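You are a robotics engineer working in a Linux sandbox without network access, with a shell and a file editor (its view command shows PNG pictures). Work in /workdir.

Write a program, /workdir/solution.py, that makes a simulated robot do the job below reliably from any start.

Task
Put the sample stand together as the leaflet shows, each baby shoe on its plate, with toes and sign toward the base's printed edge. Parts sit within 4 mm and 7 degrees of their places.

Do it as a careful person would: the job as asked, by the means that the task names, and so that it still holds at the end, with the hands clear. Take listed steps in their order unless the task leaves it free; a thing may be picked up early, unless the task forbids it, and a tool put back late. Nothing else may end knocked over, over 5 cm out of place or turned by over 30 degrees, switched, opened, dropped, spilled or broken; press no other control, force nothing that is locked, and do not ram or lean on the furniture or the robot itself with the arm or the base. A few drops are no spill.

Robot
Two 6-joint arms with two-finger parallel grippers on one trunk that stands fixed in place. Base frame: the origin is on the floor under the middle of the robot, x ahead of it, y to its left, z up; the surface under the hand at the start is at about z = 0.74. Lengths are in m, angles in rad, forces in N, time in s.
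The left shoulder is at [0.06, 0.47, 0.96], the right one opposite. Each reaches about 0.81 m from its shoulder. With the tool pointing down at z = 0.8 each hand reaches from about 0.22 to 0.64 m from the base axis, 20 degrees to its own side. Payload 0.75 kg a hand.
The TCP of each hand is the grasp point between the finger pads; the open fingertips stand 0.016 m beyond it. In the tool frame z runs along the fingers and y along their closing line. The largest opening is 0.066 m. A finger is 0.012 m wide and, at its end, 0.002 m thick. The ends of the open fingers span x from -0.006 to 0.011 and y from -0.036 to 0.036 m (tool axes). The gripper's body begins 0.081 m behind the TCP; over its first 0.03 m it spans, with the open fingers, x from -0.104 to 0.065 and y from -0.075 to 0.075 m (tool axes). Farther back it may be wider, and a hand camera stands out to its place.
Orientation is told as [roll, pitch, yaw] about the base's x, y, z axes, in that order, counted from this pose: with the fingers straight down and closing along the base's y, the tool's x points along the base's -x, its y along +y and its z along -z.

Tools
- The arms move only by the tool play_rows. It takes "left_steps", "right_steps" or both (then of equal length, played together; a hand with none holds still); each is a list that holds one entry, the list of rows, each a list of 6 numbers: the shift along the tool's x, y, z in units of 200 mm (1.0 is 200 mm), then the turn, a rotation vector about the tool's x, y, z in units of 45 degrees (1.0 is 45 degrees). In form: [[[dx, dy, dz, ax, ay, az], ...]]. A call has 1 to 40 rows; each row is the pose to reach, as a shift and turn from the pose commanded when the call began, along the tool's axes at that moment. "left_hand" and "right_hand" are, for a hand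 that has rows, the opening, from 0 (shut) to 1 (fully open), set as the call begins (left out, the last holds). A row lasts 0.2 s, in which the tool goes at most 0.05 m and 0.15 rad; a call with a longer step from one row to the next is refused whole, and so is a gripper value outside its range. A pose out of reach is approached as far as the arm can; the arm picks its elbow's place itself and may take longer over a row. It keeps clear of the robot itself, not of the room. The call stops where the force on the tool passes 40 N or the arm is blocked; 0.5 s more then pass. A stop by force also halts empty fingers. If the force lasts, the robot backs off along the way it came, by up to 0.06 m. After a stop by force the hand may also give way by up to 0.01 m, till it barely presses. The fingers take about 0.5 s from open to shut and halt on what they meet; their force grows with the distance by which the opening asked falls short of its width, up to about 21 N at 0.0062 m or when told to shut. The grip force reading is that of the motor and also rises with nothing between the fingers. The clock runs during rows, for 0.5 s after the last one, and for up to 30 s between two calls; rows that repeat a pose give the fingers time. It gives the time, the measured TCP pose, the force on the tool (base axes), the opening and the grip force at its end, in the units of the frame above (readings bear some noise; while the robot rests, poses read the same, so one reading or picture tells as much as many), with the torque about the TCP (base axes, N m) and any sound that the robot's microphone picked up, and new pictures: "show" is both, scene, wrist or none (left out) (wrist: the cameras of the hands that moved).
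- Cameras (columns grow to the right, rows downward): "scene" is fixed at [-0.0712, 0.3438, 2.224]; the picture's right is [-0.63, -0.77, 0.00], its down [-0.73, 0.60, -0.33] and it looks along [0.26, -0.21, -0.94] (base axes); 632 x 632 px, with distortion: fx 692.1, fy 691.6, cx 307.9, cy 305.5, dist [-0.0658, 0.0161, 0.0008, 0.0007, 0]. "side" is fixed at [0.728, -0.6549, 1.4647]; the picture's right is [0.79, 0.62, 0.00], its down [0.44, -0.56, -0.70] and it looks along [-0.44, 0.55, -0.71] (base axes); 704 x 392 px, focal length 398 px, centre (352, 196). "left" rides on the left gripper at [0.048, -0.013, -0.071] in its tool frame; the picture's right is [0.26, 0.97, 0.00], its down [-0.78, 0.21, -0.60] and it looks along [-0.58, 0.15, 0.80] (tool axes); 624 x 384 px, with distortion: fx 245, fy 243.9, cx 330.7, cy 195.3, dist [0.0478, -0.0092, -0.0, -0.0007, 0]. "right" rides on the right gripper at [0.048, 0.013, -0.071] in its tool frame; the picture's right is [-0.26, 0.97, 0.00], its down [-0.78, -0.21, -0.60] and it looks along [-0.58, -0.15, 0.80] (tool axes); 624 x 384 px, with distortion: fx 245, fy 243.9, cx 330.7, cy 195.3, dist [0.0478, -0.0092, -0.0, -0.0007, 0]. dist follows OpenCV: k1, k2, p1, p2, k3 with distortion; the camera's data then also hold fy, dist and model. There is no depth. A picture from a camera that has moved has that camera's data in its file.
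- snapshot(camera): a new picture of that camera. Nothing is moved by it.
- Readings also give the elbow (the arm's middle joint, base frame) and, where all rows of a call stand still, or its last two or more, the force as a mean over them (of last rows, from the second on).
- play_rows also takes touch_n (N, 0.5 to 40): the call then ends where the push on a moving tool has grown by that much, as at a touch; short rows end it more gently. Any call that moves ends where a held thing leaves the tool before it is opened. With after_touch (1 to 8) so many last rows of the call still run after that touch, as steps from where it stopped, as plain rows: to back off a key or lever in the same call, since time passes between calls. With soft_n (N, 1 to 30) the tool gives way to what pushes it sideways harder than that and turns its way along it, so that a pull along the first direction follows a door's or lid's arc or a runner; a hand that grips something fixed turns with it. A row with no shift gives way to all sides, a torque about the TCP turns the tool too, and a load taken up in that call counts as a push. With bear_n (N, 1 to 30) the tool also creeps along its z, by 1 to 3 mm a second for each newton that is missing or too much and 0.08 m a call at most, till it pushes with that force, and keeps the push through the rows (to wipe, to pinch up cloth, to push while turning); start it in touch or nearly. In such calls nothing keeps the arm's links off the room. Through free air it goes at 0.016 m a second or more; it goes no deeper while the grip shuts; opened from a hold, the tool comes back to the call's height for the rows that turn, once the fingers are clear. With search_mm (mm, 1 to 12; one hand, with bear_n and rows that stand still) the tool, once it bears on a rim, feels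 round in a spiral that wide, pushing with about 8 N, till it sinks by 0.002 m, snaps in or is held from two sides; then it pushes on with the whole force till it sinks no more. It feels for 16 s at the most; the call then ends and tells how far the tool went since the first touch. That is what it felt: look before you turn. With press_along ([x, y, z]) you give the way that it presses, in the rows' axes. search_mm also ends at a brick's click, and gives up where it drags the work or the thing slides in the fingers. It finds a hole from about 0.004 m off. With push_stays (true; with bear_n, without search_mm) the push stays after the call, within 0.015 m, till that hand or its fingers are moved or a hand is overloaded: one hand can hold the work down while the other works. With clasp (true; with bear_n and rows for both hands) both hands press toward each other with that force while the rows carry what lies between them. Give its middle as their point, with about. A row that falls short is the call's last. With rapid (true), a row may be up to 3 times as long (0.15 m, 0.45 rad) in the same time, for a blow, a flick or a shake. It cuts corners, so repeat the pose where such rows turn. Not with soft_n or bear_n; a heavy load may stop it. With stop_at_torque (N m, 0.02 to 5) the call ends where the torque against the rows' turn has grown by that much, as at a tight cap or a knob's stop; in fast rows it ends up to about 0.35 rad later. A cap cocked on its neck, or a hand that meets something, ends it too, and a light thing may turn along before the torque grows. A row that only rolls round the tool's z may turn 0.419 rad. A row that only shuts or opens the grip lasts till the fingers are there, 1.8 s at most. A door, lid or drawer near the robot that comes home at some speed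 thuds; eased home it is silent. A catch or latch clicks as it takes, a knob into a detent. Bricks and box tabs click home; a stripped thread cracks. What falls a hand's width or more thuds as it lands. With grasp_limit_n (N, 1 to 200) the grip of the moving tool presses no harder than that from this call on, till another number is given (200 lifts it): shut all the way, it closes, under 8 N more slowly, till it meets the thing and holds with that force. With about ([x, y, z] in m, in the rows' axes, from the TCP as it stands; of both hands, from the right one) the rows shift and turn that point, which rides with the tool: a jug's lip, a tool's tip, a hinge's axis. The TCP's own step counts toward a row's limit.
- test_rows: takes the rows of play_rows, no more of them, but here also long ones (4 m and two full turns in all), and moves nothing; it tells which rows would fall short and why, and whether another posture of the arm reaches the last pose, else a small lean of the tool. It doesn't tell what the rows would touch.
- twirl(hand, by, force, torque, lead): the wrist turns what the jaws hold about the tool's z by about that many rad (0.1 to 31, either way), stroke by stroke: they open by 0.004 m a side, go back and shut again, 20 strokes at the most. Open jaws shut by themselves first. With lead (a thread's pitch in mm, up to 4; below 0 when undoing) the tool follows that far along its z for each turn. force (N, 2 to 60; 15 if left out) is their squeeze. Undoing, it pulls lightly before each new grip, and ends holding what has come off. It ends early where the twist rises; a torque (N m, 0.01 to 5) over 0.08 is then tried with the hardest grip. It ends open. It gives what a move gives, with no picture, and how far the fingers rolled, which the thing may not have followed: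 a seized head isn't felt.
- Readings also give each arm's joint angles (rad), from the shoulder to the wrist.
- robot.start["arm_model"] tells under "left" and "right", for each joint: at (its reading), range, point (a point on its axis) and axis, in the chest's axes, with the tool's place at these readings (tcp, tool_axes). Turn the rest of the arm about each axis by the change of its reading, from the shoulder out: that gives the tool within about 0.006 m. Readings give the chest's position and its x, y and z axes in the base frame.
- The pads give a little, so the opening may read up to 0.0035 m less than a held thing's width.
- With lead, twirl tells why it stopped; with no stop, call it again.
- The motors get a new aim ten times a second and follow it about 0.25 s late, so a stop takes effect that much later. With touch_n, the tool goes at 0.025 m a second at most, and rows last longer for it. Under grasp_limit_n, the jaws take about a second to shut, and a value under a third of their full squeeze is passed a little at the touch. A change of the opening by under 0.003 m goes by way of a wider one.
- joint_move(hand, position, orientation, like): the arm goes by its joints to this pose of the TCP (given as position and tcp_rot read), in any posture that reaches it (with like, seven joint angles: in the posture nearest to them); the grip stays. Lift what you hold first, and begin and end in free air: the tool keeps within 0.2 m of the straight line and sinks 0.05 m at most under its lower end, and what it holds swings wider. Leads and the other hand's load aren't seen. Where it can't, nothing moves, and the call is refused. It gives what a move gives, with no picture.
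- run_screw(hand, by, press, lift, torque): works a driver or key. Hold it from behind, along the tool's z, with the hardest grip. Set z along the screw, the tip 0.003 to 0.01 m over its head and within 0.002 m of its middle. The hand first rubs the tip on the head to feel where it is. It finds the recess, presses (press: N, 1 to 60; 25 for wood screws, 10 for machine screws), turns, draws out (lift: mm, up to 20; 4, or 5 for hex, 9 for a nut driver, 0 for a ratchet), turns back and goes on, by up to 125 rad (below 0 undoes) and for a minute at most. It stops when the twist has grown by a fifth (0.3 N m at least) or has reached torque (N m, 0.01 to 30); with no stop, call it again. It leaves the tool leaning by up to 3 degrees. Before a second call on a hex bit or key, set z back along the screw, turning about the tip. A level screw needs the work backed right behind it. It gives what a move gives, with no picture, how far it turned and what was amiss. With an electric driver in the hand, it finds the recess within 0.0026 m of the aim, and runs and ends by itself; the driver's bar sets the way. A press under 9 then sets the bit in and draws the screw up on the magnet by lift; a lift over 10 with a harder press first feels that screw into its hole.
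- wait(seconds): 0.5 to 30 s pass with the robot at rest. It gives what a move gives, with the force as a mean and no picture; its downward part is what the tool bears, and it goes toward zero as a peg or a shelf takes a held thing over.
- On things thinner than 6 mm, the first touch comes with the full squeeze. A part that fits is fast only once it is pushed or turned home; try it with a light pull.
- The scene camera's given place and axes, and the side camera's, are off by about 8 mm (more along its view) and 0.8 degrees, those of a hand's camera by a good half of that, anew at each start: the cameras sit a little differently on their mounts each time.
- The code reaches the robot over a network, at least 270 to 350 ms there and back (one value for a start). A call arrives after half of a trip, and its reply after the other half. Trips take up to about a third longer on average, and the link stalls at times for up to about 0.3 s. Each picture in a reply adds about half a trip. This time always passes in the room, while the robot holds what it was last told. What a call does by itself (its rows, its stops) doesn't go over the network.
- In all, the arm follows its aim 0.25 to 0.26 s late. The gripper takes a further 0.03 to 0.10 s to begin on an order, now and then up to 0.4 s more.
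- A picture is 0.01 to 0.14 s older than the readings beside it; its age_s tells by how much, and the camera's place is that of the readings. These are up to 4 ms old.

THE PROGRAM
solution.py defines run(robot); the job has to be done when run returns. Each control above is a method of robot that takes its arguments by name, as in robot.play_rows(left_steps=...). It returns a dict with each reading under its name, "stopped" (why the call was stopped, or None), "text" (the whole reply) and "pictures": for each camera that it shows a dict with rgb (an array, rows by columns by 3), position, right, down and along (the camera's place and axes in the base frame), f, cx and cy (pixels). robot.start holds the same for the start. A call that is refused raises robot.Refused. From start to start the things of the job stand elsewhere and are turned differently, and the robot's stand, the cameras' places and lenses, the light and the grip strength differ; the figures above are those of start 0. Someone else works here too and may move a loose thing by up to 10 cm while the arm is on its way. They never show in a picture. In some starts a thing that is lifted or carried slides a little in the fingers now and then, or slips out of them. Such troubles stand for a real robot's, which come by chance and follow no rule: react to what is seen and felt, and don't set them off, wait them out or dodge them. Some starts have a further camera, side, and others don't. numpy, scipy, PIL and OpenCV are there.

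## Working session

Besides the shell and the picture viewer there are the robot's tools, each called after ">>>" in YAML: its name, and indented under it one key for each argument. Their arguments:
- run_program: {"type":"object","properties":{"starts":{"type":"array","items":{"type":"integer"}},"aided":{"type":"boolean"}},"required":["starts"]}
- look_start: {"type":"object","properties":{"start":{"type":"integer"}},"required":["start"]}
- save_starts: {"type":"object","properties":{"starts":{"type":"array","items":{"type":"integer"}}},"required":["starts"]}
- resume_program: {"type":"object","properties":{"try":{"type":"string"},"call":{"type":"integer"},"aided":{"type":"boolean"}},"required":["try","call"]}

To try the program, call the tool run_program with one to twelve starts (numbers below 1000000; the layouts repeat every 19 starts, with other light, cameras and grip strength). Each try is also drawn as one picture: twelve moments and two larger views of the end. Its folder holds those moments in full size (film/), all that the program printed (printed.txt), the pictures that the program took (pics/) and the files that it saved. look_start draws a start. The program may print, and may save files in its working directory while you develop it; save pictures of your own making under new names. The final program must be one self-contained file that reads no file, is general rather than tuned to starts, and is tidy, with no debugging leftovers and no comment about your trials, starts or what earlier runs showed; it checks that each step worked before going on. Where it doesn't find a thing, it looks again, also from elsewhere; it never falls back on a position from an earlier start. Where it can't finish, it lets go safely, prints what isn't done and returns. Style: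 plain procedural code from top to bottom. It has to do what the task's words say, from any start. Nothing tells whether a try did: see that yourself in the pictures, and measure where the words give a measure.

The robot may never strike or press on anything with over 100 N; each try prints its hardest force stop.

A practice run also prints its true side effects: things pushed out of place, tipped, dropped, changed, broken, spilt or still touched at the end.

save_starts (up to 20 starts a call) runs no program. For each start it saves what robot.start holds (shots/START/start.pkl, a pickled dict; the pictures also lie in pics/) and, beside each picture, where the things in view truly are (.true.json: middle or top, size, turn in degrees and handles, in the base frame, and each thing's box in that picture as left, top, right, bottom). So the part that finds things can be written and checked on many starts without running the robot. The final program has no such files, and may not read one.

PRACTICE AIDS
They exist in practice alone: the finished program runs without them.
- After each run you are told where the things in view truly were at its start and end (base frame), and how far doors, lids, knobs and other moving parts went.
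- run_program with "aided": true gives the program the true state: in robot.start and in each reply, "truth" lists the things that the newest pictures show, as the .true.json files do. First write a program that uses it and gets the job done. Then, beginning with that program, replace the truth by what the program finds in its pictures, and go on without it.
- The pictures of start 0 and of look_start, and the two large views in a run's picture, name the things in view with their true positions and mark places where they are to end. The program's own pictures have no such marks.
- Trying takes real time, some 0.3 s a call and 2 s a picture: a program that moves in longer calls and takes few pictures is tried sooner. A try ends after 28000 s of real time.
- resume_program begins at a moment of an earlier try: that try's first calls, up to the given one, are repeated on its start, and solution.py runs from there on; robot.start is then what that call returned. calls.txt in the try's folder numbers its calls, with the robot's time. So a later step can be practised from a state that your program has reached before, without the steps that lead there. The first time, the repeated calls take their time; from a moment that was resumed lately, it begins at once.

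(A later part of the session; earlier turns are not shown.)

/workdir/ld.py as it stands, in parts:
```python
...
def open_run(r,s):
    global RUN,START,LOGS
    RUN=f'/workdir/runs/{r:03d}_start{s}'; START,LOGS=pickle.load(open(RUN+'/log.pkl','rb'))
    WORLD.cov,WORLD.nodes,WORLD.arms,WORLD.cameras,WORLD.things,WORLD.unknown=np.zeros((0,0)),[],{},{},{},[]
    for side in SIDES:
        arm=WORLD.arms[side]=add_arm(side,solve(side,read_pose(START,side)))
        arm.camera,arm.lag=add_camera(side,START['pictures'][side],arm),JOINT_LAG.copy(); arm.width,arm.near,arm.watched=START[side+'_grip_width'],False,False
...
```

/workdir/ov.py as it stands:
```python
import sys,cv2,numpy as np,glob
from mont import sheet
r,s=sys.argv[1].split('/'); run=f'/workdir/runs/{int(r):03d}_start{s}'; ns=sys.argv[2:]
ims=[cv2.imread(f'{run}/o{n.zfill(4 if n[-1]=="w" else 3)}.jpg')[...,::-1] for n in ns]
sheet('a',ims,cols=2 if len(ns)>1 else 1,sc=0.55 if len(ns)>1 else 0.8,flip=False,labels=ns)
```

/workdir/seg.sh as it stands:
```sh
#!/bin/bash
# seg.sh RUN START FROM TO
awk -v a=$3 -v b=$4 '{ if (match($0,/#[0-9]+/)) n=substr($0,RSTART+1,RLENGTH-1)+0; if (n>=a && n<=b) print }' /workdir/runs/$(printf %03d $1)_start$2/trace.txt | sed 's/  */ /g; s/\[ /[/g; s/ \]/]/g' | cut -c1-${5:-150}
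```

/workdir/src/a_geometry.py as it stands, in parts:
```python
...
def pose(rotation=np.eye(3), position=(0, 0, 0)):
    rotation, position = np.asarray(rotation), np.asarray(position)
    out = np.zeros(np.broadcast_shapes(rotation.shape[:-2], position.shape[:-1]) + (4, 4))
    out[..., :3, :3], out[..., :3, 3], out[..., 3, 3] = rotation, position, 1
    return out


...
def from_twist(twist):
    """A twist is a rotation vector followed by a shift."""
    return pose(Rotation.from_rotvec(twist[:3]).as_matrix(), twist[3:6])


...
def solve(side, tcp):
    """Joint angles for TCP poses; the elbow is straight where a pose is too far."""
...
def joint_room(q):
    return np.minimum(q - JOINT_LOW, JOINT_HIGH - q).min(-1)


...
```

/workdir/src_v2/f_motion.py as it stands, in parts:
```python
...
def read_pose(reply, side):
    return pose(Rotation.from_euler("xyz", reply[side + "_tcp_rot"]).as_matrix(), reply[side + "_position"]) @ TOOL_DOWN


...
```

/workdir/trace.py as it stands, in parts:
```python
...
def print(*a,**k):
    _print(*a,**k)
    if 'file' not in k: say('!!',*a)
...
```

```bash
cd /workdir; python3 sm.py 20 | cut -c1-190
```

```text
===== 0 real 1731 cpu 151 MB 378
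#39  found 
 #134 conf MOVED[ -0.2 0.6 -177.7 -0.8 1.9 0.2] w35.8 | sign p T70/12 (4,-4,0)y5t0
 #137 conf MOVED[ -0.4 1.5 -176.7 -1.9 4.8 0. ] w35.8 | sign p T84/17 (2,1,0)y7t0
 #139 conf MOVED[ -0.4 0.5 -175.7 -3.2 8.5 -0.1] w35.8 | sign p T71/18 (6,-7,0)y11t0
 #140 conf MOVED[ -0. -0.9 168.5 0.2 7.4 -0.1] w35.8 | sign p T49/5 (4,-0,0)y-1t0
 #142 conf MOVED[ -0.2 0.8 -178. -0.8 2.4 0.2] w35.8 | sign p T68/12 (4,-3,0)y5t0
 #145 conf MOVED[ -0.5 1.5 -176.7 -1.8 4.7 0. ] w35.8 | sign p T81/17 (2,1,0)y6t0
 #148 conf MOVED[ -0.4 0.9 -175.9 -1.8 3.5 0.3] w35.8 | sign p T76/17 (4,-3,1)y7t0
 #149 conf MOVED[ -0.4 -0.3 101.8 5.2 4.8 1.5] w35.8 | sign p T44/5 (8,3,2)y-71t0
 #150 conf MOVED[ 0.3 -0.6 70.1 -1.1 6.5 -1.9] w35.8 | sign p T48/4 (3,-1,0)y-1t0
 #152 conf MOVED[ -0.2 0.8 -177.9 -0.6 2.1 0.2] w35.8 | sign p T69/12 (4,-3,0)y5t0
 #155 conf MOVED[ 0.4 -1.5 175.1 -0.6 3.7 -0.1] w35.8 | sign p T77/9 (3,0,0)y-2t0
#291 put right hand blue shoe [299.5 -55.5 740. ]
#334 put right hand yellow shoe [299.5 -55.5 740. ]
#382 put right hand pink shoe [299.5 -55.5 740. ]
458 !! the stand is put together
  rounds {'low plate': 5}
  end:  shoe p (-1,2,1)y0t0; yellow (-1,1,1)y0t1; pink b (-0,0,2)y-1t1; light  (-1,-1,1)y-1t0; purple (1,0,1)y0t0;
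===== 1 real 1704 cpu 120 MB 343
#33  found  sign post 0.53 13/14
48 !! short post: the base isn't seen where it was
51    found True 0.78 (-2,-0,-0)y-0t0
 #121 hold MOVED[ 0.2 -0.9 0.3 3.7 0.7 7.1] w14.9 | long p T72/0,T59/11 (1,-4,8)y-0t8 | base T85/2,T90/1 (-3,-0,-0)y-0t0
 #138 hold MOVED[ -0.4 7.4 0.3 -12.1 -0.7 -0.5] w14.8 | long p T68/2,T59/10 (0,-3,6)y2t6 | base T83/0,T82/2 (-3,-0,-0)y-0t0
 #174 conf MOVED[ -0.4 0.3 164.9 -9.9 -1.6 -0.4] w35.6 | sign p T83/5 (1,3,-0)y-1t0
 #176 conf MOVED[ -0. 0.6 174.1 0.5 -1.1 0.4] w35.6 | sign p T82/5 (0,-1,1)y-2t0
 #189 hold MOVED[-2.3 -0.5 -0.5 1.2 -6.2 0.4] w15.1 | sign p T69/1,T48/7 (0,-0,1)y0t2 | base T83/0,T90/0 (-3,-1,-0)y-0t0
#342 put right hand pink shoe [ 364.6 -282.8  740. ]
#384 put right hand yellow shoe [ 367.7 -134.2  740. ]
 #401 hold MOVED[-0.1 -0.3 0.4 -0.1 1.8 8.2] w44.8 | yellow T63/3 (1,-0,0)y1t1 | low pl - (-1,-1,0)y-0t0
461 !! the stand is put together
  rounds {'long post': 13}
  end:  shoe p (-1,2,1)y0t0; yellow (-1,1,0)y-1t0; pink b (1,1,0)y-1t0; light  (-1,-1,1)y0t0; purple (1,1,1)y0t0;
===== 5 real 1594 cpu 127 MB 531
#28  found  long post 0.57 6/8; sign post 0.64 4/13
 #124 conf MOVED[ -0.2 -0.1 -11.3 2.6 -3.4 0.4] w35.7 | sign p T70/4 (-2,0,1)y0t0
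252 !! blue shoe: the blue shoe isn't seen where it was
254    found True 0.46 (0,1,1)y0t0
#262 put right hand blue shoe [ 407.1 -117.4  740. ]
#298 put right hand yellow shoe [ 340.3 -111.6  740. ]
#336 put right hand pink shoe [299.5 -90.6 740. ]
 #373 hold MOVED[-0.1 3.1 0.1 -2.2 0.3 -5.8] w3.7 | sign T46/2 (2,1,-6)y-0t1 | sign p T50/1 (0,0,0)y1t0
 #377 hold MOVED[-0.2 -2.8 -0.2 2.5 -0.3 6.8] w3.7 | sign T73/2,T43/2 (0,-0,1)y0t3 | sign p T64/1,- (0,0,0)y1t0
406 !! the stand is put together
  rounds {}
  end:  shoe p (0,2,0)y0t0; yellow (-0,0,0)y0t0; pink b (-1,0,0)y0t0; light  (0,2,2)y0t1; purple (-1,0,1)y0t0;
===== 6 real 1657 cpu 119 MB 323
#30  found 
 #31 conf MOVED[ 0. 0. -5.7 0.9 0. -0.9] w36.0 | short T84/5 (7,2,-2)y1t0
198    found True 0.58 (2,2,1)y-1t0
#328 put right hand blue shoe [ 363.9 -135.6  740. ]
#368 pass_over right hand sign [420.9  40.1 946.5] grip (-20,0,52)p40s
442 !! the stand is put together
  rounds {'short post': 5, 'low plate': 7}
  end:  yellow (1,-1,0)y0t0; pink b (-1,0,2)y1t2; light  (-0,1,1)y1t0; purple (1,0,1)y1t0;
===== 7 real 949 cpu 69 MB 285
#40  found  rack MISSING 
171 !! low plate: the low plate isn't seen where it was
173    found True 0.58 (0,-0,1)y0t0
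 #252 hold MOVED[ 7.3 0.2 0.6 -0.2 2. 0.7] w51.7 | middle T62/4,T85/3 (0,-0,-0)y0t7 | base T90/0,T77/1 (-1,0,-0)y0t0
252 !! middle plate: the left hand can't reach
252 !! stopped: the left hand can't reach
252 !! the hands may not be clear: the left hand can't reach
252 !! not in place: middle plate, high plate, yellow shoe, pink shoe, blue shoe, sign
  rounds {'sign post': 7, 'middle plate': 14}
  end:  shoe p (272,152,-106)y26t0; shoe p (6,-3,27)y1t7; yellow (-178,241,-65)y168t0; pink b (-456,191,-95)y-11t0; light  (-272,262,-125)y-9t0; purple (-288,-89,-169)y-171t0;
===== 9 real 1923 cpu 146 MB 426
#30  found  sign post 0.63 9/79
 #31 conf MOVED[ 0.3 0.1 90.4 -1.2 0.1 -2.4] w35.9 | short T77/11 (-5,-1,-1)y-0t0
 #94 conf MOVED[ 0.2 0. 88.3 3.7 1.2 0.7] w35.9 | long p T86/10 (-0,3,-4)y-0t0
155 !! sign post: the sign post isn't in its place
 #157 conf MOVED[ 0.1 -0. 7.4 2.7 1.2 2.7] w36.1 | sign p T59/7 (2,-2,5)y-80t0 | base T80/1 (1,7,-0)y1t0
 #158 conf MOVED[ 0.4 -0. 179.5 4.8 1.2 3.1] w36.1 | sign p T56/12 (3,-7,8)y-81t0 | base T76/0 (1,7,-0)y1t0
161 !! sign post: the left hand has missed the sign post
172    found True 0.44 (-1,-8,-3)y7t9
 #173 conf MOVED[ 0.5 -0.4 96.1 0.5 8.6 1.8] w35.5 | sign p T58/5 (10,3,-4)y-77t0 [sign F29/1]
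 #174 conf MOVED[ 0.4 -0.4 77.2 -4.3 7. 1.8] w35.5 | sign p T54/7 (4,-3,-2)y0t0
185    found True 0.72 (-0,9,-0)y0t0
#287 put left hand high plate [405.2 648.5 740. ]
293 !! high plate: the high plate isn't seen where it was
295    found True 0.65 (-3,-1,1)y1t0
#389 put right hand pink shoe [383.1  -8.2 740. ]
#439 pass_over right hand sign [420.9  40.1 946.5] grip (-20,0,52)p40s
485 !! the stand is put together
  rounds {'sign post': 6}
  end:  yellow (-1,1,0)y0t0; pink b (-1,0,0)y-1t0; light  (-2,-1,1)y-1t0; purple (1,-0,1)y0t0;
===== 10 real 2263 cpu 149 MB 385
#36  found  long post 0.48 104/0; medium post 0.65 96/-11
 #71 conf MOVED[ 0.2 -0.1 3.4 -5.3 -1.9 0.9] w35.8 | medium T74/2 (23,89,1)y1t0 [long post F37/0]
 #76 hold MOVED[ 1. -0.4 0.1 5.7 1.2 -2.3] w14.8 | medium T69/3 (23,95,36)y1t0 | base T74/0 (3,-3,-0)y-0t0
101 !! medium post: the medium post isn't in its place
 #105 conf MOVED[-0.3 0.5 7.1 4. 1.4 2.7] w35.8 | medium T78/3 (-258,-136,8)y-1t0 | base T85/0 (3,-3,-0)y-0t0
 #106 conf MOVED[ -0.1 0.3 -10.8 1.3 -0.1 3.2] w35.8 | medium T78/4 (-259,-137,11)y-12t0 | base T87/0 (3,-3,-0)y-0t0
 #108 conf MOVED[ 0.2 0.2 81.8 12.5 2.6 4.5] w35.8 | medium T79/15 (-260,-146,19)y-16t0 | base T83/1 (3,-3,-0)y-0t0
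 #109 conf MOVED[-0.8 0. 13.1 1.4 16.4 5.8] w35.8 | medium T76/15 (-251,-132,25)y-3t0 | base T82/0 (3,-3,-0)y-0t0
 #110 conf MOVED[-0.2 -0.5 -9. -0.6 -0.8 0.4] w35.8 | medium T72/2 (-252,-132,25)y-12t0 | base T87/1 (3,-3,-0)y-0t0
 #124 hold MOVED[ -0.9 9.6 0.2 -12.6 -1.8 1.1] w15.4 | medium T65/4,T53/27 (-262,-133,45)y-7t0 | base T78/1,T80/0 (3,-3,-0)y-0t0
 #126 hold MOVED[ -0.2 18.3 0.3 -22.7 -0.2 -1. ] w15.1 | medium T71/16,T68/1 (-266,-138,35)y-7t0 | base T77/1,T87/0 (3,-3,-0)y-0t0
148 !! medium post: the medium post isn't seen where it was
152    found True 0.79 (-251,-104,-12)y-9t0
 #184 hold MOVED[-15.5 0.6 0.6 -1. -20.6 -5.6] w14.8 | medium T85/11,T72/3 (-249,-120,20)y-7t0 | base T75/0,T86/0 (3,-3,-0)y-0t0
 #199 hold MOVED[ 4.3 -0. 0.4 0.1 6.1 4.3] w15.0 | medium T80/1,T70/1 (-260,-135,25)y-7t0 | base T75/0,T81/0 (3,-3,-0)y-0t0
229 !! medium post: the medium post isn't in its place
 #238 hold MOVED[-0.5 1.1 -0.1 -1.8 -0.5 -5.7] w14.7 | medium T80/2 (-257,-131,39)y-8t0 | base T88/0 (3,-3,-0)y-0t0
263 !! long post: the long post isn't seen where it was
265    found True 0.68 (264,126,-16)y7t180
 #266 conf MOVED[-0. 0. 1.3 1.2 2. -5.6] w35.6 | long p T49/9 (262,128,-22)y9t180
 #267 conf MOVED[ 0.1 0.1 1.4 5.5 2. -5.6] w35.6 | long p T77/5 (261,134,-27)y10t180
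 #307 hold MOVED[-0.3 0.8 0.3 0.2 -0.1 -5.8] w14.9 | sign p T56/2 (4,1,-6)y-1t0 | base - (3,-3,-0)y-0t0
 #312 hold MOVED[ 0.1 -0. 0.1 -1.4 0.1 6.5] w14.9 | sign p T61/2,T53/2 (0,-1,1)y-0t1 | base T73/0,T68/1 (3,-3,-0)y-0t0 [long post 
 #381 hold MOVED[34.8 0.8 1. -0.8 8.4 7.8] w51.6 | middle T64/6,T53/5 (-0,1,0)y-0t40 | base T82/0,T85/0 (3,-3,-0)y-0t0 [long post 
 #383 hold MOVED[12.7 -0.1 0.3 -0.1 3.8 2.2] w51.9 | middle T72/7,T41/1 (-1,1,0)y-0t16 | base T69/4,- (3,-3,-0)y-0t0 [long post F3
383 !! middle plate: the left hand was stopped: stopped in row 34 (left hand): the force on the tool passed its limit at 40 N (the readings are from after
#391 pass_over left hand middle plate [471.3 -28.5 938. ] grip (0,-46,
#405 pass_over right hand middle plate [387.3 -37.9 952.1] grip (0,-12
 #424 hold MOVED[15.1 0.1 0.2 -0.3 5.4 5.5] w51.2 | middle T68/10,T70/2 (-4,2,0)y-1t10 | base T86/3,- (3,-3,-0)y-0t0 [long post F2
 #426 hold MOVED[ 6.2 -0.2 0.1 -0. 0.4 1.6] w51.2 | middle T63/2,T51/1 (-3,2,-0)y-1t6 | base T81/1,- (3,-3,-0)y-0t0 [long post F2/
437 !! middle plate: the left hand can't reach
#438 put left hand middle plate [499.2 349.8 740. ]
487 !! middle plate: the middle plate isn't seen where it was
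490    found True 0.60 (-0,-1,-1)y-6t8
 #492 conf MOVED[-0.4 0.4 6.2 2.6 -3.6 -1.4] w66.2 | middle T64/3 (4,1,-3)y0t8 [long post F11/1] [medium post F9/0]
 #499 hold MOVED[-6.5 0.8 -0.9 -0.3 2.5 4.5] w50.3 | middle T69/7 (1,2,1)y-1t7 | base - (3,-3,-0)y-0t0 [long post F9/0] [medium po
#499 pass_over left hand middle plate [349.1  69.4 935.5] grip (0,-46,
#512 pass_over right hand middle plate [ 418.4 -120.6 1027. ] grip (0,
555 !! middle plate: the middle plate isn't seen where it was
558    found True 0.55 (2,1,-1)y-2t5
 #566 hold MOVED[-5. 1.3 -1. -0.5 1.1 3.2] w51.7 | middle T68/8 (1,1,1)y-2t5 | base - (3,-3,-0)y-0t0 [long post F20/0]
591 !! middle plate: the middle plate isn't seen where it was
594    found True 0.60 (4,2,-1)y2t6
 #601 hold MOVED[-4.6 0.4 -0.5 -0.2 1.4 3.7] w51.6 | middle T70/3 (1,1,2)y-1t6 | base - (3,-3,-0)y-0t0 [long post F19/0]
630 !! middle plate: the middle plate isn't seen where it was
630 !! stopped: the middle plate won't come to its place
630 !! not in place: middle plate, high plate, yellow shoe, pink shoe, blue shoe, sign
  rounds {'medium post': 29, 'middle plate': 18}
  end:  medium (68,-1,-15)y-30t90; long p (-100,45,-15)y0t111; sign p (-1,3,1)y0t2; shoe p (-4,-50,-50)y6t5; shoe p (-110,-91,-46)y-171t0; yellow (396,86,-65)y-143t0; pink b (452,201,-95)y11
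===== 13 real 1566 cpu 120 MB 311
#37  found  short post 0.69 6/10
 #38 conf MOVED[-0. -0. -5.6 -0.3 -0.2 0.3] w36.0 | short T61/6 (-1,-2,-0)y4t0
#235 put left hand high plate [392.3 664.2 740. ]
#326 put right hand pink shoe [380.4   1.5 740. ]
#366 pass_over right hand sign [377.2  59.3 932.2] grip (-20,0,52)p50s
408 !! the stand is put together
  rounds {'medium post': 5, 'low plate': 5, 'middle plate': 5}
  end:  yellow (-1,1,0)y0t0; pink b (-2,-2,0)y1t0; light  (-0,-0,1)y0t0; purple (0,-1,1)y-1t0;
```

```bash
cd /workdir; ./seg.sh 20 1 108 172; python3 ov.py 20/1 121 121w 138 138w
```

```text
 #109 conf w35.8 | long p T86/4 (-0,1,1)y3t0
 #110 conf w35.8 | long p T86/0 (-0,1,1)y3t0
 #111 look w35.8 | long p T85/0 (-0,1,1)y2t0
 #115 hold w14.9 | long p T89/2 (0,1,0)y-0t0 | base - (-3,-0,-0)y-0t0
#115 set_in left hand long post 0
 #116 hold w14.9 | long p T67/1 (0,-1,-0)y-0t0 | base T84/2 (-3,-0,-0)y-0t0
 #119 hold w14.9 | long p T77/0,T62/1 (-0,0,1)y0t0 | base T85/1,T83/2 (-3,-0,-0)y-0t0
 #121 hold MOVED[0.2 -0.9 0.3 3.7 0.7 7.1] w14.9 | long p T72/0,T59/11 (1,-4,8)y-0t8 | base T85/2,T90/1 (-3,-0,-0)y-0t0
 #123 hold w14.8 | long p T62/0,T58/3 (1,-3,8)y-0t9 | base T82/1,T81/1 (-3,-0,-0)y-0t0
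 #129 at [-5.4 4.7 0.4 3. 0.4 25.7] miss [-1.5 2.9 -8.4]
 #130 at [-5.8 5.6 0.5 2.6 0.7 25.9] miss [1.1 0.5 -0.8]
 #131 at [-5.6 4.4 0.4 6.1 2. 24.9] miss [-1.2 3.4 -10.]
 #132 at [-5.5 5.6 1.7 4.6 1.6 25.] miss [0.5 2.3 -0.8]
 #133 at [-5.3 4.4 2. 6.5 1.9 24.6] miss [-0.8 3.6 -9.8]
 #134 at [-5.7 5.4 -1.7 3.4 0.8 25.] miss [1.2 1. -1.1]
 #135 at [-5.5 4.3 -1.3 7.7 0.9 23.9] miss [0. 5. -9.1]
 #138 hold MOVED[-0.4 7.4 0.3 -12.1 -0.7 -0.5] w14.8 | long p T68/2,T59/10 (0,-3,6)y2t6 | base T83/0,T82/2 (-3,-0,-0)y-0t0
 #140 hold w14.8 | long p T78/0,T64/4 (0,-3,5)y2t7 | base T86/0,T80/1 (-3,-0,-0)y-0t0
 #146 at [5.4 -5.7 0.4 2.5 0.6 19.4] miss [0.9 0.4 -2.]
 #147 at [6. -5.9 0.4 -1.2 -0.6 19.2] miss [-1.2 0.8 -0.3]
 #148 at [5.6 -5.9 0.8 -0.7 0.2 17.8] miss [-1.1 -0.1 -2.8]
 #149 at [0.1 0.1 -0.1 -0.1 0.4 10.6] miss [-0.2 0.1 0.9]
 #150 at [-0.1 -0.1 0.1 -0.2 0.7 5.8] miss [-0.8 -0.3 -1.2]
 #151 at [-0. -0.5 0.6 1.8 1.2 5.4] miss [-1.1 1. -5.6]
 #154 hold MOVED[-0.2 0.9 0.2 -2. -0.2 -3.3] w14.8 | long p T84/0,T62/2 (-0,-1,1)y3t8 | base T84/0,T85/1 (-3,-0,-0)y-0t0
 #156 hold MOVED[0.2 -0.8 0.1 0.8 0.3 -1.8] w14.8 | long p T83/0,T66/3 (1,-1,-1)y3t8 | base T86/0,T91/1 (-3,-0,-0)y-0t0
 #162 at [5.7 5.5 0.1 -2.1 3.7 18.8] miss [-1.2 -0.1 -1.3]
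 #163 at [5.6 5.5 0.4 1.2 0.8 18.] miss [-3.8 -1.8 0.2]
 #164 at [5.9 5.5 0.1 1. 1.1 15.6] miss [-2. -0.5 -0.6]
 #165 at [0.3 -0.4 0.2 1.5 1. 12.6] miss [-0.5 0.7 -1.1]
 #166 at [-0.1 -0.1 0.2 1.3 0.8 6.6] miss [-0.9 1.1 -0.]
 #167 at [0.3 -0.2 0.3 1. 0.6 1.6] miss [-0.1 0.6 -1.]
 #168 at [-0. -0.4 0.4 1.5 1.1 0.5] miss [-1.2 0.8 -3.]
 #169 at [0. -0.3 0.5 1.8 1.4 0.3] miss [-1.3 1.1 -2.8]
 #172 look w35.6 | long p T81/0,T76/1 (0,-1,0)y2t0 | base T85/0,T90/0 (-3,-0,-0)y-0t0
 seated [0.1 -0.6 0.2 1.1 0.5 0.8]
#172 pick left hand sign post grip (0,0,100)p30s0.0
```

View /workdir/v/a.png

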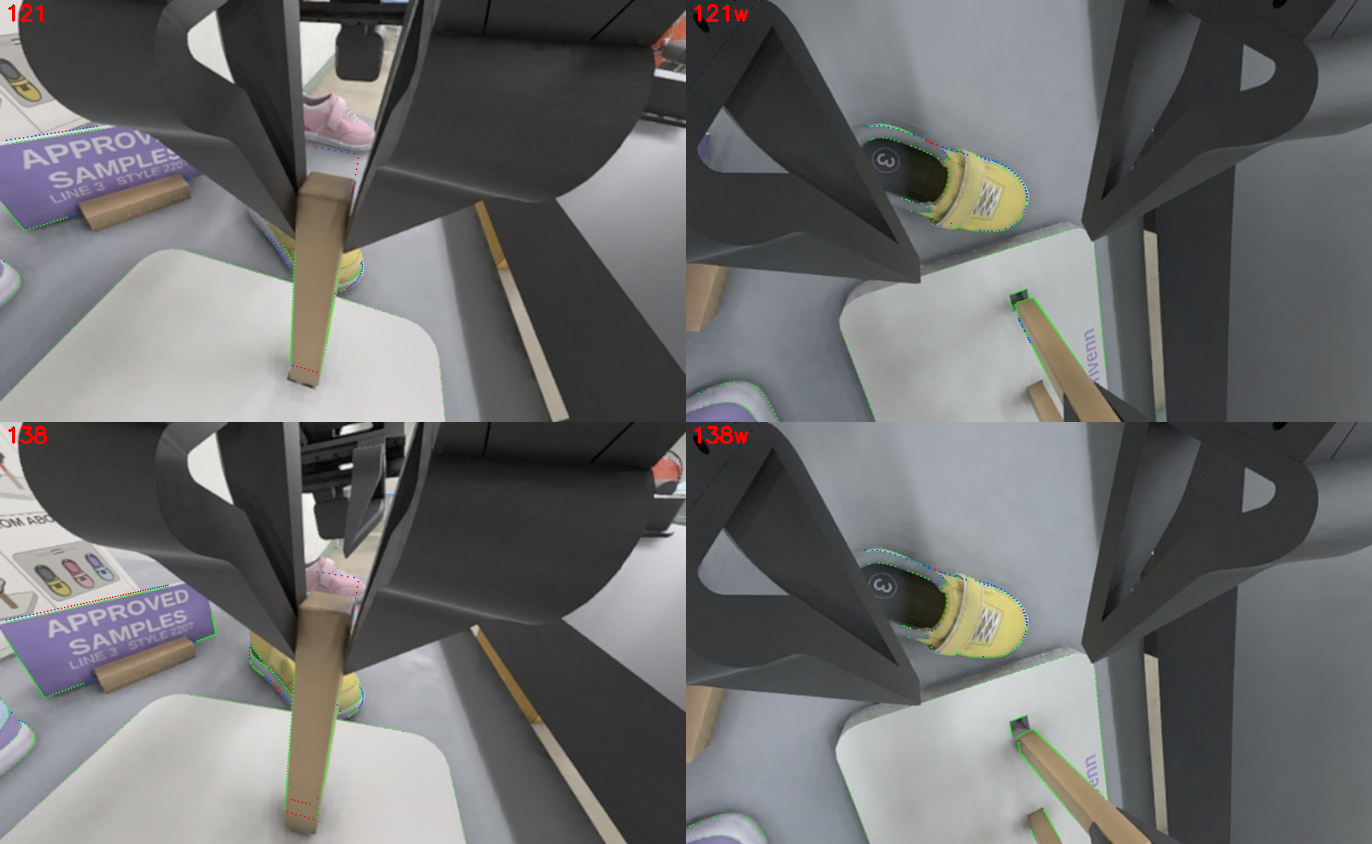

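```bash
cd /workdir; ./seg.sh 20 7 195 252 | cut -c1-130; python3 ov.py 20/7 215 215w 252 252w; ls runs/020_start7/*.jpg | tail -22 | xargs -n1 basename | tr '\n' ' '
```

```text
 #195 at [-5.7 -5.5 0.6 2.8 -3. 17.5] miss [-1. -1.4 -3.1]
 #196 at [-5.8 -5.2 0.1 0.1 -1.8 9.3] miss [-0.6 -2.5 0.7]
 #197 at [-0.5 0.1 0.4 -0.2 -1.2 5.4] miss [1. 0. 1.]
 #198 at [-0.1 -0.2 0.4 0.3 -0. 1.2] miss [-0. 0.3 -1.8]
 #199 at [0.2 0.1 -0.2 0.8 0.2 1.1] miss [-0.2 0.7 -3.5]
 #201 hold w51.8 | low pl T65/0,T57/1 (0,-0,1)y0t1 | base T63/0,- (-1,1,-0)y0t0
 #204 look w66.0 | low pl T64/0,T79/2 (1,-1,1)y0t0 | base T66/0,T86/0 (-1,1,-0)y0t0
 seated [0.1 0.7 -0.1 0.7 0.3 1.4]
#204 pick left hand middle plate grip (0,-12,16)p0s0.0
 #206 conf w66.0 | middle T68/1 (-1,-0,1)y1t0
 #207 conf w66.0 | middle T68/1 (-1,-0,1)y1t0
 #208 look w66.0 | middle T73/2 (-1,-0,1)y1t0
 #212 hold MOVED[-0.1 1.6 -0.5 -0.7 0. 0.3] w51.8 | middle T83/8 (-1,-0,-0)y0t1 | base - (-1,1,-0)y0t0
#212 set_in left hand middle plate 0
 #213 hold w51.8 | middle T84/3 (1,0,-1)y0t1 | base T90/0 (-1,0,-0)y0t0
 #216 hold w51.8 | middle T60/1,T80/2 (-0,0,-0)y0t1 | base T84/0,T90/0 (-1,0,-0)y0t0
 #218 hold w51.8 | middle T58/1,T82/1 (1,1,0)y-0t9 | base T88/1,T89/0 (-1,0,-0)y0t0
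 #220 hold w51.8 | middle T60/1,T81/1 (0,1,-0)y-0t9 | base T91/0,T87/0 (-1,0,-0)y0t0
 #226 at [-5.3 -6.1 -0.1 -2.2 2.8 14.5] miss [-0.4 -0.2 -1.9]
 #227 at [-5.4 -6. 0.3 4.8 -2.2 17.4] miss [-3.1 -1.2 -3.5]
 #228 at [-5. -5.9 0. 5. -2.2 15.5] miss [-1.7 0.7 -5.4]
 #229 at [-5.9 -5.3 1.6 5.1 -8.8 18.] miss [1.5 -0.1 -3.1]
 #230 at [-5.6 -5.6 1.6 5.1 -4.6 15.8] miss [0.5 1.2 -5.8]
 #231 at [-5.5 -5.7 -1.9 5. -7.5 16.3] miss [0.2 -0.4 -1.1]
 #232 at [-4.9 -6.3 -1.9 6.2 -2.8 16.6] miss [-1.1 1.9 -6.5]
 #235 hold MOVED[4.5 0.2 0.4 -0.1 1.4 0.6] w51.5 | middle T62/2,T81/2 (0,0,-0)y0t7 | base T89/0,T76/2 (-1,0,-0)y0t0
 #237 hold w51.5 | middle T59/1,T81/2 (1,1,0)y0t9 | base T90/0,T91/0 (-1,0,-0)y0t0
 #243 at [-5.7 -5.8 -0.2 -2.7 1.3 15.] miss [1.3 -0.1 -2.5]
 #244 at [-5.2 -5.8 0.2 6. -5.7 22.8] miss [0.1 0.1 -8.4]
 #245 at [-5.3 -6.4 -0. 7.7 -3.2 16.9] miss [-1.4 2.9 -6.9]
 #246 at [-5.7 -5.6 1.5 4.7 -6.1 18.9] miss [-0.9 -1.3 -2.5]
 #247 at [-5.4 -5.8 1.4 4.9 -4.2 16.1] miss [-0.1 0.3 -6.1]
 #248 at [-5.7 -5.3 -1.7 4.5 -9.3 17.3] miss [1.6 -1.2 -1.8]
 #249 at [-5.3 -6.3 -1.7 6.6 -4.5 16.4] miss [-0. 2. -6.3]
 #252 hold MOVED[7.3 0.2 0.6 -0.2 2. 0.7] w51.7 | middle T62/4,T85/3 (0,-0,-0)y0t7 | base T90/0,T77/1 (-1,0,-0)y0t0
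!! middle plate: the left hand can't reach
#252 recover middle plate
!! stopped: the left hand can't reach
#252 clear_hands
#252 recover middle plate
!! the hands may not be clear: the left hand can't reach
!! not in place: middle plate, high plate, yellow shoe, pink shoe, blue shoe, sign
real 949 cpu 69 MB 285
o188w.jpg o201.jpg o201w.jpg o204.jpg o204w.jpg o206.jpg o207.jpg o208.jpg o212.jpg o213.jpg o216.jpg o216w.jpg o218.jpg o218w.jpg o220.jpg o220w.jpg o235.jpg o235w.jpg o237.jpg o237w.jpg o252.jpg o252w.jpg [ WARN:0@0.017] global loadsave.cpp:275 findDecoder imread_('/workdir/runs/020_start7/o215.jpg'): can't open/read file: check file path/integrity
Traceback (most recent call last):
  File "/workdir/ov.py", line 4, in <module>
    ims=[cv2.imread(f'{run}/o{n.zfill(4 if n[-1]=="w" else 3)}.jpg')[...,::-1] for n in ns]
         ~~~~~~~~~~~~~~~~~~~~~~~~~~~~~~~~~~~~~~~~~~~~~~~~~~~~~~~~~~~^^^^^^^^^^
TypeError: 'NoneType' object is not subscriptable
```

```bash
cd /workdir; cat > q1.py <<'EOF'
exec(open('ld.py').read())
np.set_printoptions(precision=3,suppress=True)
open_run(20,7)
for k in list(range(220,236))+[243,244,245,252]:
    n,a,r=LOGS[k-1]
    if n!='play_rows': continue
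    P=read_pose(r,'left'); q=solve('left',P); print(k,q,np.array(r['left_joint angles'])[[0,1,3,4,5,6]],round(joint_room(q),3),np.array(r['left_force']),len(a['left_steps'][0]))
EOF
python3 q1.py
```

```text
221 [-0.536  0.987  0.638 -0.151  1.49  -0.664] [0.536 0.99  0.632 0.152 1.494 0.663] 0.238 [-12.8   6.6  -0.5] 3
222 [-0.536  0.99   0.647 -0.151  1.493 -0.665] [0.536 0.991 0.644 0.152 1.496 0.665] 0.235 [ 4.  -1.8  1.4] 3
223 [-0.536  0.99   0.635 -0.151  1.494 -0.665] [0.536 0.991 0.632 0.152 1.496 0.665] 0.235 [-10.7   6.4  -2. ] 3
224 [-0.537  0.992  0.65  -0.151  1.488 -0.665] [0.536 0.991 0.649 0.152 1.489 0.665] 0.233 [ 9.2 -4.8 -0.3] 3
225 [-0.535  0.986  0.632 -0.15   1.494 -0.665] [0.534 0.986 0.632 0.152 1.496 0.665] 0.239 [16.7 -9.3 -1.3] 3
226 [-0.535  0.981  0.674 -0.154  1.458 -0.657] [0.536 0.981 0.675 0.154 1.457 0.656] 0.244 [11.1 -5.5  9.5] 14
227 [-0.55   0.985  0.658 -0.152  1.47  -0.68 ] [0.55  0.983 0.661 0.154 1.468 0.679] 0.24 [ 4.8 -2.7  3.6] 19
228 [-0.552  0.98   0.673 -0.148  1.455 -0.676] [0.552 0.977 0.677 0.148 1.452 0.674] 0.245 [ 1.9 -1.   9.2] 10
229 [-0.559  0.968  0.688 -0.148  1.466 -0.712] [0.559 0.967 0.689 0.148 1.466 0.71 ] 0.257 [ 9.7 -5.8 -1.8] 10
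230 [-0.554  0.981  0.669 -0.148  1.465 -0.708] [0.555 0.981 0.672 0.148 1.464 0.707] 0.244 [-11.8   7.1   2.3] 12
231 [-0.556  0.969  0.692 -0.151  1.458 -0.645] [0.557 0.969 0.693 0.15  1.459 0.646] 0.256 [16.7 -8.7 -0.5] 13
232 [-0.552  0.977  0.676 -0.152  1.453 -0.642] [0.553 0.979 0.672 0.152 1.456 0.642] 0.248 [-13.    8.2   4.4] 10
233 [-0.553  0.965  0.661 -0.148  1.467 -0.65 ] [0.553 0.967 0.66  0.148 1.468 0.649] 0.26 [15.4 -9.6 -1.5] 5
234 [-0.532  0.985  0.628 -0.151  1.509 -0.667] [0.532 0.986 0.625 0.152 1.511 0.667] 0.24 [-13.9   8.5  -1.6] 4
243 [-0.518  1.093  0.462 -0.203  1.626 -0.653] [0.518 1.094 0.459 0.202 1.628 0.651] 0.132 [-13.4   7.8  -0.3] 6
244 [-0.539  1.07   0.482 -0.198  1.617 -0.68 ] [0.539 1.07  0.482 0.199 1.618 0.679] 0.152 [-9.1  6.5 -2.8] 19
245 [-0.536  1.096  0.452 -0.207  1.618 -0.674] [0.536 1.094 0.454 0.208 1.618 0.672] 0.122 [ 9.4 -5.5 10.3] 15
```

```bash
cd /workdir; cat > q1.py <<'EOF'
exec(open('ld.py').read())
np.set_printoptions(precision=1,suppress=True)
def aims(side):
    aim=None; out={}
    for k,(n,a,r) in enumerate(LOGS,1):
        if n=='joint_move' and a['hand']==side: aim=pose(Rotation.from_euler('xyz',a['orientation']).as_matrix(),a['position'])@TOOL_DOWN
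        if n=='play_rows' and side+'_steps' in a:
            rows=[aim@from_twist(np.r_[np.array(x[3:])*np.pi/4,np.array(x[:3])*.2]) for x in a[side+'_steps'][0]]; aim=rows[-1]
            out[k]=(solve(side,np.array(rows)),solve(side,read_pose(r,side)),read_pose(r,side)[:3,3])
            if r['stopped']: aim=read_pose(r,side)
    return out
if __name__=='__main__':
  open_run(20,7); A=aims('left'); prev=None
  for k in A:
    rows,q,p=A[k]
    if 217<=k<=234 or 237<=k<=249: print(k,len(rows),'dq',(q-prev)*1e3,'lead',(rows[-1]-q)*1e3,'p',p*1e3)
    prev=q
  rows=A[244][0]; print((rows-A[243][1])[:,1:3].T*1e3)
EOF
python3 q1.py
```

```text
217 5 dq [  65.6   20.    65.8 -152.2  -64.    68.6] lead [ -0.1 -14.3  -1.4  -2.5  -1.4   2.4] p [549.5 147.  862. ]
219 3 dq [ -4.   -1.3  10.8  -0.  -14.5   1.9] lead [ -2.6 -15.9  -3.9  -2.4  -0.2   3.1] p [548.8 144.7 859.5]
221 3 dq [-0.1 -1.6 -4.1 -0.4 -3.4  1. ] lead [ -1.7  -8.8 -19.5  -1.9   1.7   0.8] p [550.2 143.7 861.7]
222 3 dq [ 0.1  2.1  8.7  0.3  3.3 -0.7] lead [ -1.8 -10.2  -7.8  -1.2   3.9  -4.3] p [547.9 145.2 857.8]
223 3 dq [ -0.3  -0.1 -11.7   0.1   0.4   0. ] lead [ -1.4 -16.6 -16.4  -1.3  -1.3  -2.9] p [549.9 143.8 861.4]
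224 3 dq [-0.3  2.  14.7 -0.2 -5.3  0. ] lead [ -1.  -18.6 -12.3  -2.1   3.6  -2.9] p [547.8 144.8 855.8]
225 3 dq [  1.8  -5.3 -17.2   1.    5.3  -0.8] lead [  1.3 -39.3 -12.7  -2.1   3.3  -2.1] p [551.2 144.2 864.1]
226 14 dq [  0.1  -4.7  41.9  -3.4 -35.9   8.7] lead [ -4.1   2.1 -21.3   0.2  14.8  -1.5] p [549.7 144.5 854.4]
227 19 dq [-15.1   3.5 -16.7   1.8  11.8 -23.2] lead [ -7.4 -18.1  -0.4   2.2  -2.   -2.9] p [545.7 136.9 857.3]
228 10 dq [ -1.6  -4.6  15.    3.5 -14.6   4.3] lead [-1.1 -3.   0.9 -0.5  0.9  5.1] p [545.6 136.7 855.4]
229 10 dq [ -7.6 -12.6  15.9   0.6  10.7 -36.7] lead [ -0.6 -36.5  -3.3  -4.8  -6.3  -2. ] p [539.4 135.4 857.9]
230 12 dq [  4.8  13.7 -19.   -0.6  -1.    4.6] lead [  5.   -4.  -10.2  -4.3  -9.8   6.5] p [543.5 136.  855.7]
231 13 dq [ -1.3 -12.4  23.   -2.8  -6.2  62.3] lead [ -1.9 -38.1  -6.9  -2.9   0.3  -0.5] p [540.6 136.3 856.1]
232 10 dq [  3.6   8.2 -16.2  -0.6  -5.8   3. ] lead [  4.    0.5 -16.9  -1.3   3.9   2.6] p [545.1 135.9 856.3]
233 5 dq [ -0.7 -11.9 -14.8   4.   14.5  -7.5] lead [  1.9 -33.4 -20.1  -1.    9.9  -0.2] p [546.5 135.4 867.6]
234 4 dq [ 21.3  19.3 -33.7  -3.3  42.  -17.1] lead [ -1.3  -5.8 -23.3  -1.9   7.   -2.9] p [550.5 146.7 866.4]
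238 3 dq [ -1.1 -22.5  50.1  -2.2 -25.9   8.7] lead [ -2.7 -28.3 -33.   -6.6  14.4   1.3] p [549.  145.7 857.2]
239 3 dq [ -0.7  11.4 -31.6   1.5  17.5  -3.2] lead [  2.   -8.3 -16.3  -9.1   1.9  -1.4] p [549.9 145.1 859.8]
240 3 dq [ 1.   7.   4.2 -6.8 -4.8  2.4] lead [  1.4 -15.1  -7.3  -3.8   3.1   1.3] p [549.1 144.7 854.7]
241 3 dq [ 0.4 -6.5 -5.2  2.4  9.   1.7] lead [  0.3 -38.6 -14.6   0.6  -2.6  -5.4] p [549.3 145.4 860. ]
242 3 dq [ -0.7 -21.7  61.9   1.1 -40.3   0.5] lead [  0.8 -11.3 -64.3  -1.8  34.1  -7. ] p [548.1 145.7 854.3]
243 6 dq [ 0.3  1.  -0.3 -2.6 -5.2  7.5] lead [  1.6   5.8 -42.2  -3.3  16.3  -3.3] p [548.8 144.9 853.9]
244 19 dq [-20.9 -23.6  19.7   4.6  -8.7 -26.6] lead [ -1.5 -19.7 -16.8  -3.9   3.4   0.7] p [542.7 135.3 861.7]
245 15 dq [  3.6  25.8 -30.2  -8.9   1.1   5.9] lead [  2.5 -14.5  12.5   1.8  -8.4   7. ] p [545.5 134.1 855.8]
246 9 dq [ -1.2 -22.4  37.1   5.1  -5.1 -25.5] lead [ -5.3 -38.8   1.1   0.2  -4.2  -9.2] p [542.4 136.3 857.8]
247 12 dq [  1.8   2.2   4.8   0.3 -12.7   4.8] lead [  1.9   1.9 -14.2  -0.9   3.2  -2.9] p [544.2 136.5 855. ]
248 12 dq [-6.3 -9.4 14.1  6.  10.9 48.6] lead [ -1.5  -6.4 -22.6  -4.1   5.5   2.7] p [539.3 136.5 856.2]
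249 11 dq [  5.7  17.2 -29.7  -9.3  -2.4   3.7] lead [  2.6   1.8 -21.4  -0.5  10.    4.3] p [544.1 135.4 855.2]
[[-39.  -39.4 -39.7 -40.  -40.4 -35.1 -40.9 -35.6 -41.5 -36.1 -42.  -36.6 -42.4 -37.1 -42.9 -37.5 -43.2 -43.2 -43.2]
 [ -7.1  -6.3  -5.5  -4.8  -4.1  -3.4  -2.7  -2.1  -1.4  -0.8  -0.3   0.3   0.9   1.4   1.9   2.4   2.8   2.8   2.8]]
```

```bash
cd /workdir; ./seg.sh 20 9 120 200 | cut -c1-140 | grep -v " at \["
```

```text
 #124 look w36.0 | long p T84/6,T81/2 (2,-0,0)y1t0 | base T77/1,T81/1 (1,7,-0)y1t0
 seated [-0. -0.1 -0.1 -0.1 0.2 0.8]
#124 pick left hand sign post grip (0,0,100)p30s0.0
 #126 conf w36.0 | sign p T55/2 (-3,1,0)y78t0
 #127 conf w36.0 | sign p T58/1 (-3,1,0)y78t0
 #128 look w36.0 | sign p T59/1 (-3,1,0)y78t0
 #133 hold MOVED[-0.1 3.2 0.3 -4.2 -0.2 -0.1] w15.1 | sign p T77/1 (-4,0,-2)y-89t4 | base - (1,7,-0)y1t0
#133 set_in left hand sign post 0
 #135 hold w15.1 | sign p T68/0 (-0,-0,-2)y-89t1 | base T78/0 (1,7,-0)y1t0
 #138 hold MOVED[-0.1 0.9 0.2 -1.4 -0.1 1.7] w15.1 | sign p T65/0,T67/1 (0,-0,0)y-88t1 | base T58/0,T71/3 (1,7,-0)y1t0
 #140 hold w15.1 | sign p T57/0,T68/0 (1,1,0)y-89t8 | base T59/0,T77/0 (1,7,-0)y1t0
 #142 hold w15.1 | sign p T50/0,T73/0 (0,1,0)y-88t8 | base T55/0,T71/0 (1,7,-0)y1t0
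 #155 look w36.1 | sign p T53/1,T58/6 (1,1,3)y-88t0 | base T55/0,T78/0 (1,7,-0)y1t0
!! sign post: the sign post isn't in its place
#155 recover sign post
#155 pick left hand sign post grip (0,0,100)p30s0.0
 #157 conf MOVED[0.1 -0. 7.4 2.7 1.2 2.7] w36.1 | sign p T59/7 (2,-2,5)y-80t0 | base T80/1 (1,7,-0)y1t0
#157 pick left hand sign post grip (0,0,100)p30s0.0
 #158 conf MOVED[0.4 -0. 179.5 4.8 1.2 3.1] w36.1 | sign p T56/12 (3,-7,8)y-81t0 | base T76/0 (1,7,-0)y1t0
#158 pick left hand sign post grip (0,0,100)p30s0.0
 #159 conf w36.1 | sign p T55/1 (3,-5,9)y-80t0 | base T76/1 (1,7,-0)y1t0
 #160 conf w36.1 | sign p T52/0 (3,-5,10)y-80t0 | base T73/0 (1,7,-0)y1t0
 #161 look w36.1 | sign p T61/2 (3,-4,10)y-80t0 | base T76/1 (1,7,-0)y1t0
!! sign post: the left hand has missed the sign post
#165 recover sign post
#167 find_again sign post
 #168 look w49.8 | sign p - - [base F12/4]
 #169 look w48.4 | sign p - -
 #170 look w46.4 | sign p - -
 #171 look w48.3 | sign p - - [sign F28/8]
 #172 look w46.5 | sign p - - [long post F26/1] [short post F5/0]
 found True 0.44 (-1,-8,-3)y7t9
#172 pick left hand sign post grip (0,0,100)p30s0.0
 #173 conf MOVED[0.5 -0.4 96.1 0.5 8.6 1.8] w35.5 | sign p T58/5 (10,3,-4)y-77t0 [sign F29/1]
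#173 pick left hand sign post grip (0,0,100)p30s0.0
 #174 conf MOVED[0.4 -0.4 77.2 -4.3 7. 1.8] w35.5 | sign p T54/7 (4,-3,-2)y0t0
#174 pick left hand sign post grip (0,0,100)p30s0.0
 #175 conf w35.5 | sign p T73/10 (5,-3,-1)y1t0 [base F60/47]
 #176 conf w35.5 | sign p T73/3 (5,-3,-1)y1t0 [base F16/2]
 #177 look w35.5 | sign p T68/2 (5,-3,-0)y1t0 [base F17/3]
 #183 hold MOVED[-0.6 0.8 0.1 -1.6 -1.1 0.1] w14.8 | sign p T71/3 (6,-4,-0)y1t0 | base F0/0 (-4,12,-0)y4t0 [base F0/0]
#183 find_again base
 #184 look w14.8 | sign p T82/0 (5,-6,-0)y2t26 | base T45/13 (-4,12,-0)y4t0
 #185 look w14.8 | sign p T61/0 (5,-3,-1)y2t69 | base F75/51 (-4,12,-0)y4t0 [base F75/51]
 found True 0.72 (-0,9,-0)y0t0
#185 set_in left hand sign post 1
 #186 hold w14.8 | sign p T68/0 (1,1,0)y2t1 | base T76/1 (1,9,-0)y0t0
 #190 hold w14.8 | sign p T74/0,T66/0 (0,1,1)y2t0 | base T85/4,T74/0 (1,8,0)y0t0
 #192 hold w14.8 | sign p T73/0,T69/0 (0,1,1)y1t8 | base T87/1,T75/0 (1,8,0)y0t0
 #194 hold w14.8 | sign p T66/0,T70/0 (0,0,-0)y1t8 | base T85/1,T85/0 (1,8,0)y0t0
```

```bash
cd /workdir; ./seg.sh 20 0 130 165 | cut -c1-140 | grep -v " at \["
```

```text
 #131 look w35.8 | medium T89/1,T71/1 (-0,1,1)y-0t0 | base T81/0,T82/0 (1,-1,-0)y-1t0
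 seated [0.1 -0.1 0.7 0.1 0.6 1.4]
#131 pick left hand sign post grip (0,0,100)p40s0.0
 #133 conf w35.8 | sign p T72/7 (3,-2,0)y3t0
 #134 conf MOVED[-0.2 0.6 -177.7 -0.8 1.9 0.2] w35.8 | sign p T70/12 (4,-4,0)y5t0
#134 pick left hand sign post grip (0,0,100)p40s0.0
 #136 conf w35.8 | sign p T68/15 (3,-2,0)y3t0
 #137 conf MOVED[-0.4 1.5 -176.7 -1.9 4.8 0.] w35.8 | sign p T84/17 (2,1,0)y7t0
#137 pick left hand sign post grip (0,0,100)p40s0.0
 #139 conf MOVED[-0.4 0.5 -175.7 -3.2 8.5 -0.1] w35.8 | sign p T71/18 (6,-7,0)y11t0
#139 pick left hand sign post grip (0,0,100)p30s0.0
 #140 conf MOVED[-0. -0.9 168.5 0.2 7.4 -0.1] w35.8 | sign p T49/5 (4,-0,0)y-1t0
#140 pick left hand sign post grip (0,0,100)p40s0.0
 #141 conf w35.8 | sign p T69/8 (3,-2,0)y3t0
 #142 conf MOVED[-0.2 0.8 -178. -0.8 2.4 0.2] w35.8 | sign p T68/12 (4,-3,0)y5t0
#142 pick left hand sign post grip (0,0,100)p40s0.0
 #144 conf w35.8 | sign p T65/10 (3,-2,0)y3t0
 #145 conf MOVED[-0.5 1.5 -176.7 -1.8 4.7 0.] w35.8 | sign p T81/17 (2,1,0)y6t0
#145 pick left hand sign post grip (0,0,100)p40s0.0
 #147 conf w35.8 | sign p T60/18 (2,-0,0)y3t0
 #148 conf MOVED[-0.4 0.9 -175.9 -1.8 3.5 0.3] w35.8 | sign p T76/17 (4,-3,1)y7t0
#148 pick left hand sign post grip (0,0,100)p30s0.0
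 #149 conf MOVED[-0.4 -0.3 101.8 5.2 4.8 1.5] w35.8 | sign p T44/5 (8,3,2)y-71t0
#149 pick left hand sign post grip (0,0,100)p30s0.0
 #150 conf MOVED[0.3 -0.6 70.1 -1.1 6.5 -1.9] w35.8 | sign p T48/4 (3,-1,0)y-1t0
#150 pick left hand sign post grip (0,0,100)p40s0.0
 #151 conf w35.8 | sign p T73/8 (3,-2,0)y3t0
 #152 conf MOVED[-0.2 0.8 -177.9 -0.6 2.1 0.2] w35.8 | sign p T69/12 (4,-3,0)y5t0
#152 pick left hand sign post grip (0,0,100)p40s0.0
 #154 conf w35.8 | sign p T70/10 (3,-2,0)y3t0
 #155 conf MOVED[0.4 -1.5 175.1 -0.6 3.7 -0.1] w35.8 | sign p T77/9 (3,0,0)y-2t0
#155 pick left hand sign post grip (0,0,100)p40s0.0
 #157 conf w35.8 | sign p T65/8 (3,-2,0)y2t0
 #158 conf w35.8 | sign p T72/8 (4,-4,0)y5t0
 #159 look w35.8 | sign p T52/8 (3,-2,1)y0t0
 #163 hold w15.1 | sign p F32/4 (3,-1,0)y-0t0 | base T82/0 (0,-1,-0)y-1t0
#163 set_in left hand sign post 0
 #164 hold w15.1 | sign p T45/4 (2,-0,2)y0t1 | base T93/0 (1,-1,-0)y-1t0
```

```bash
cd /workdir; python3 ov.py 20/9 126 127 135 138w; cp v/a.png v/b.png; python3 ov.py 20/0 133 134 137 163
```

```text
(no output)
```

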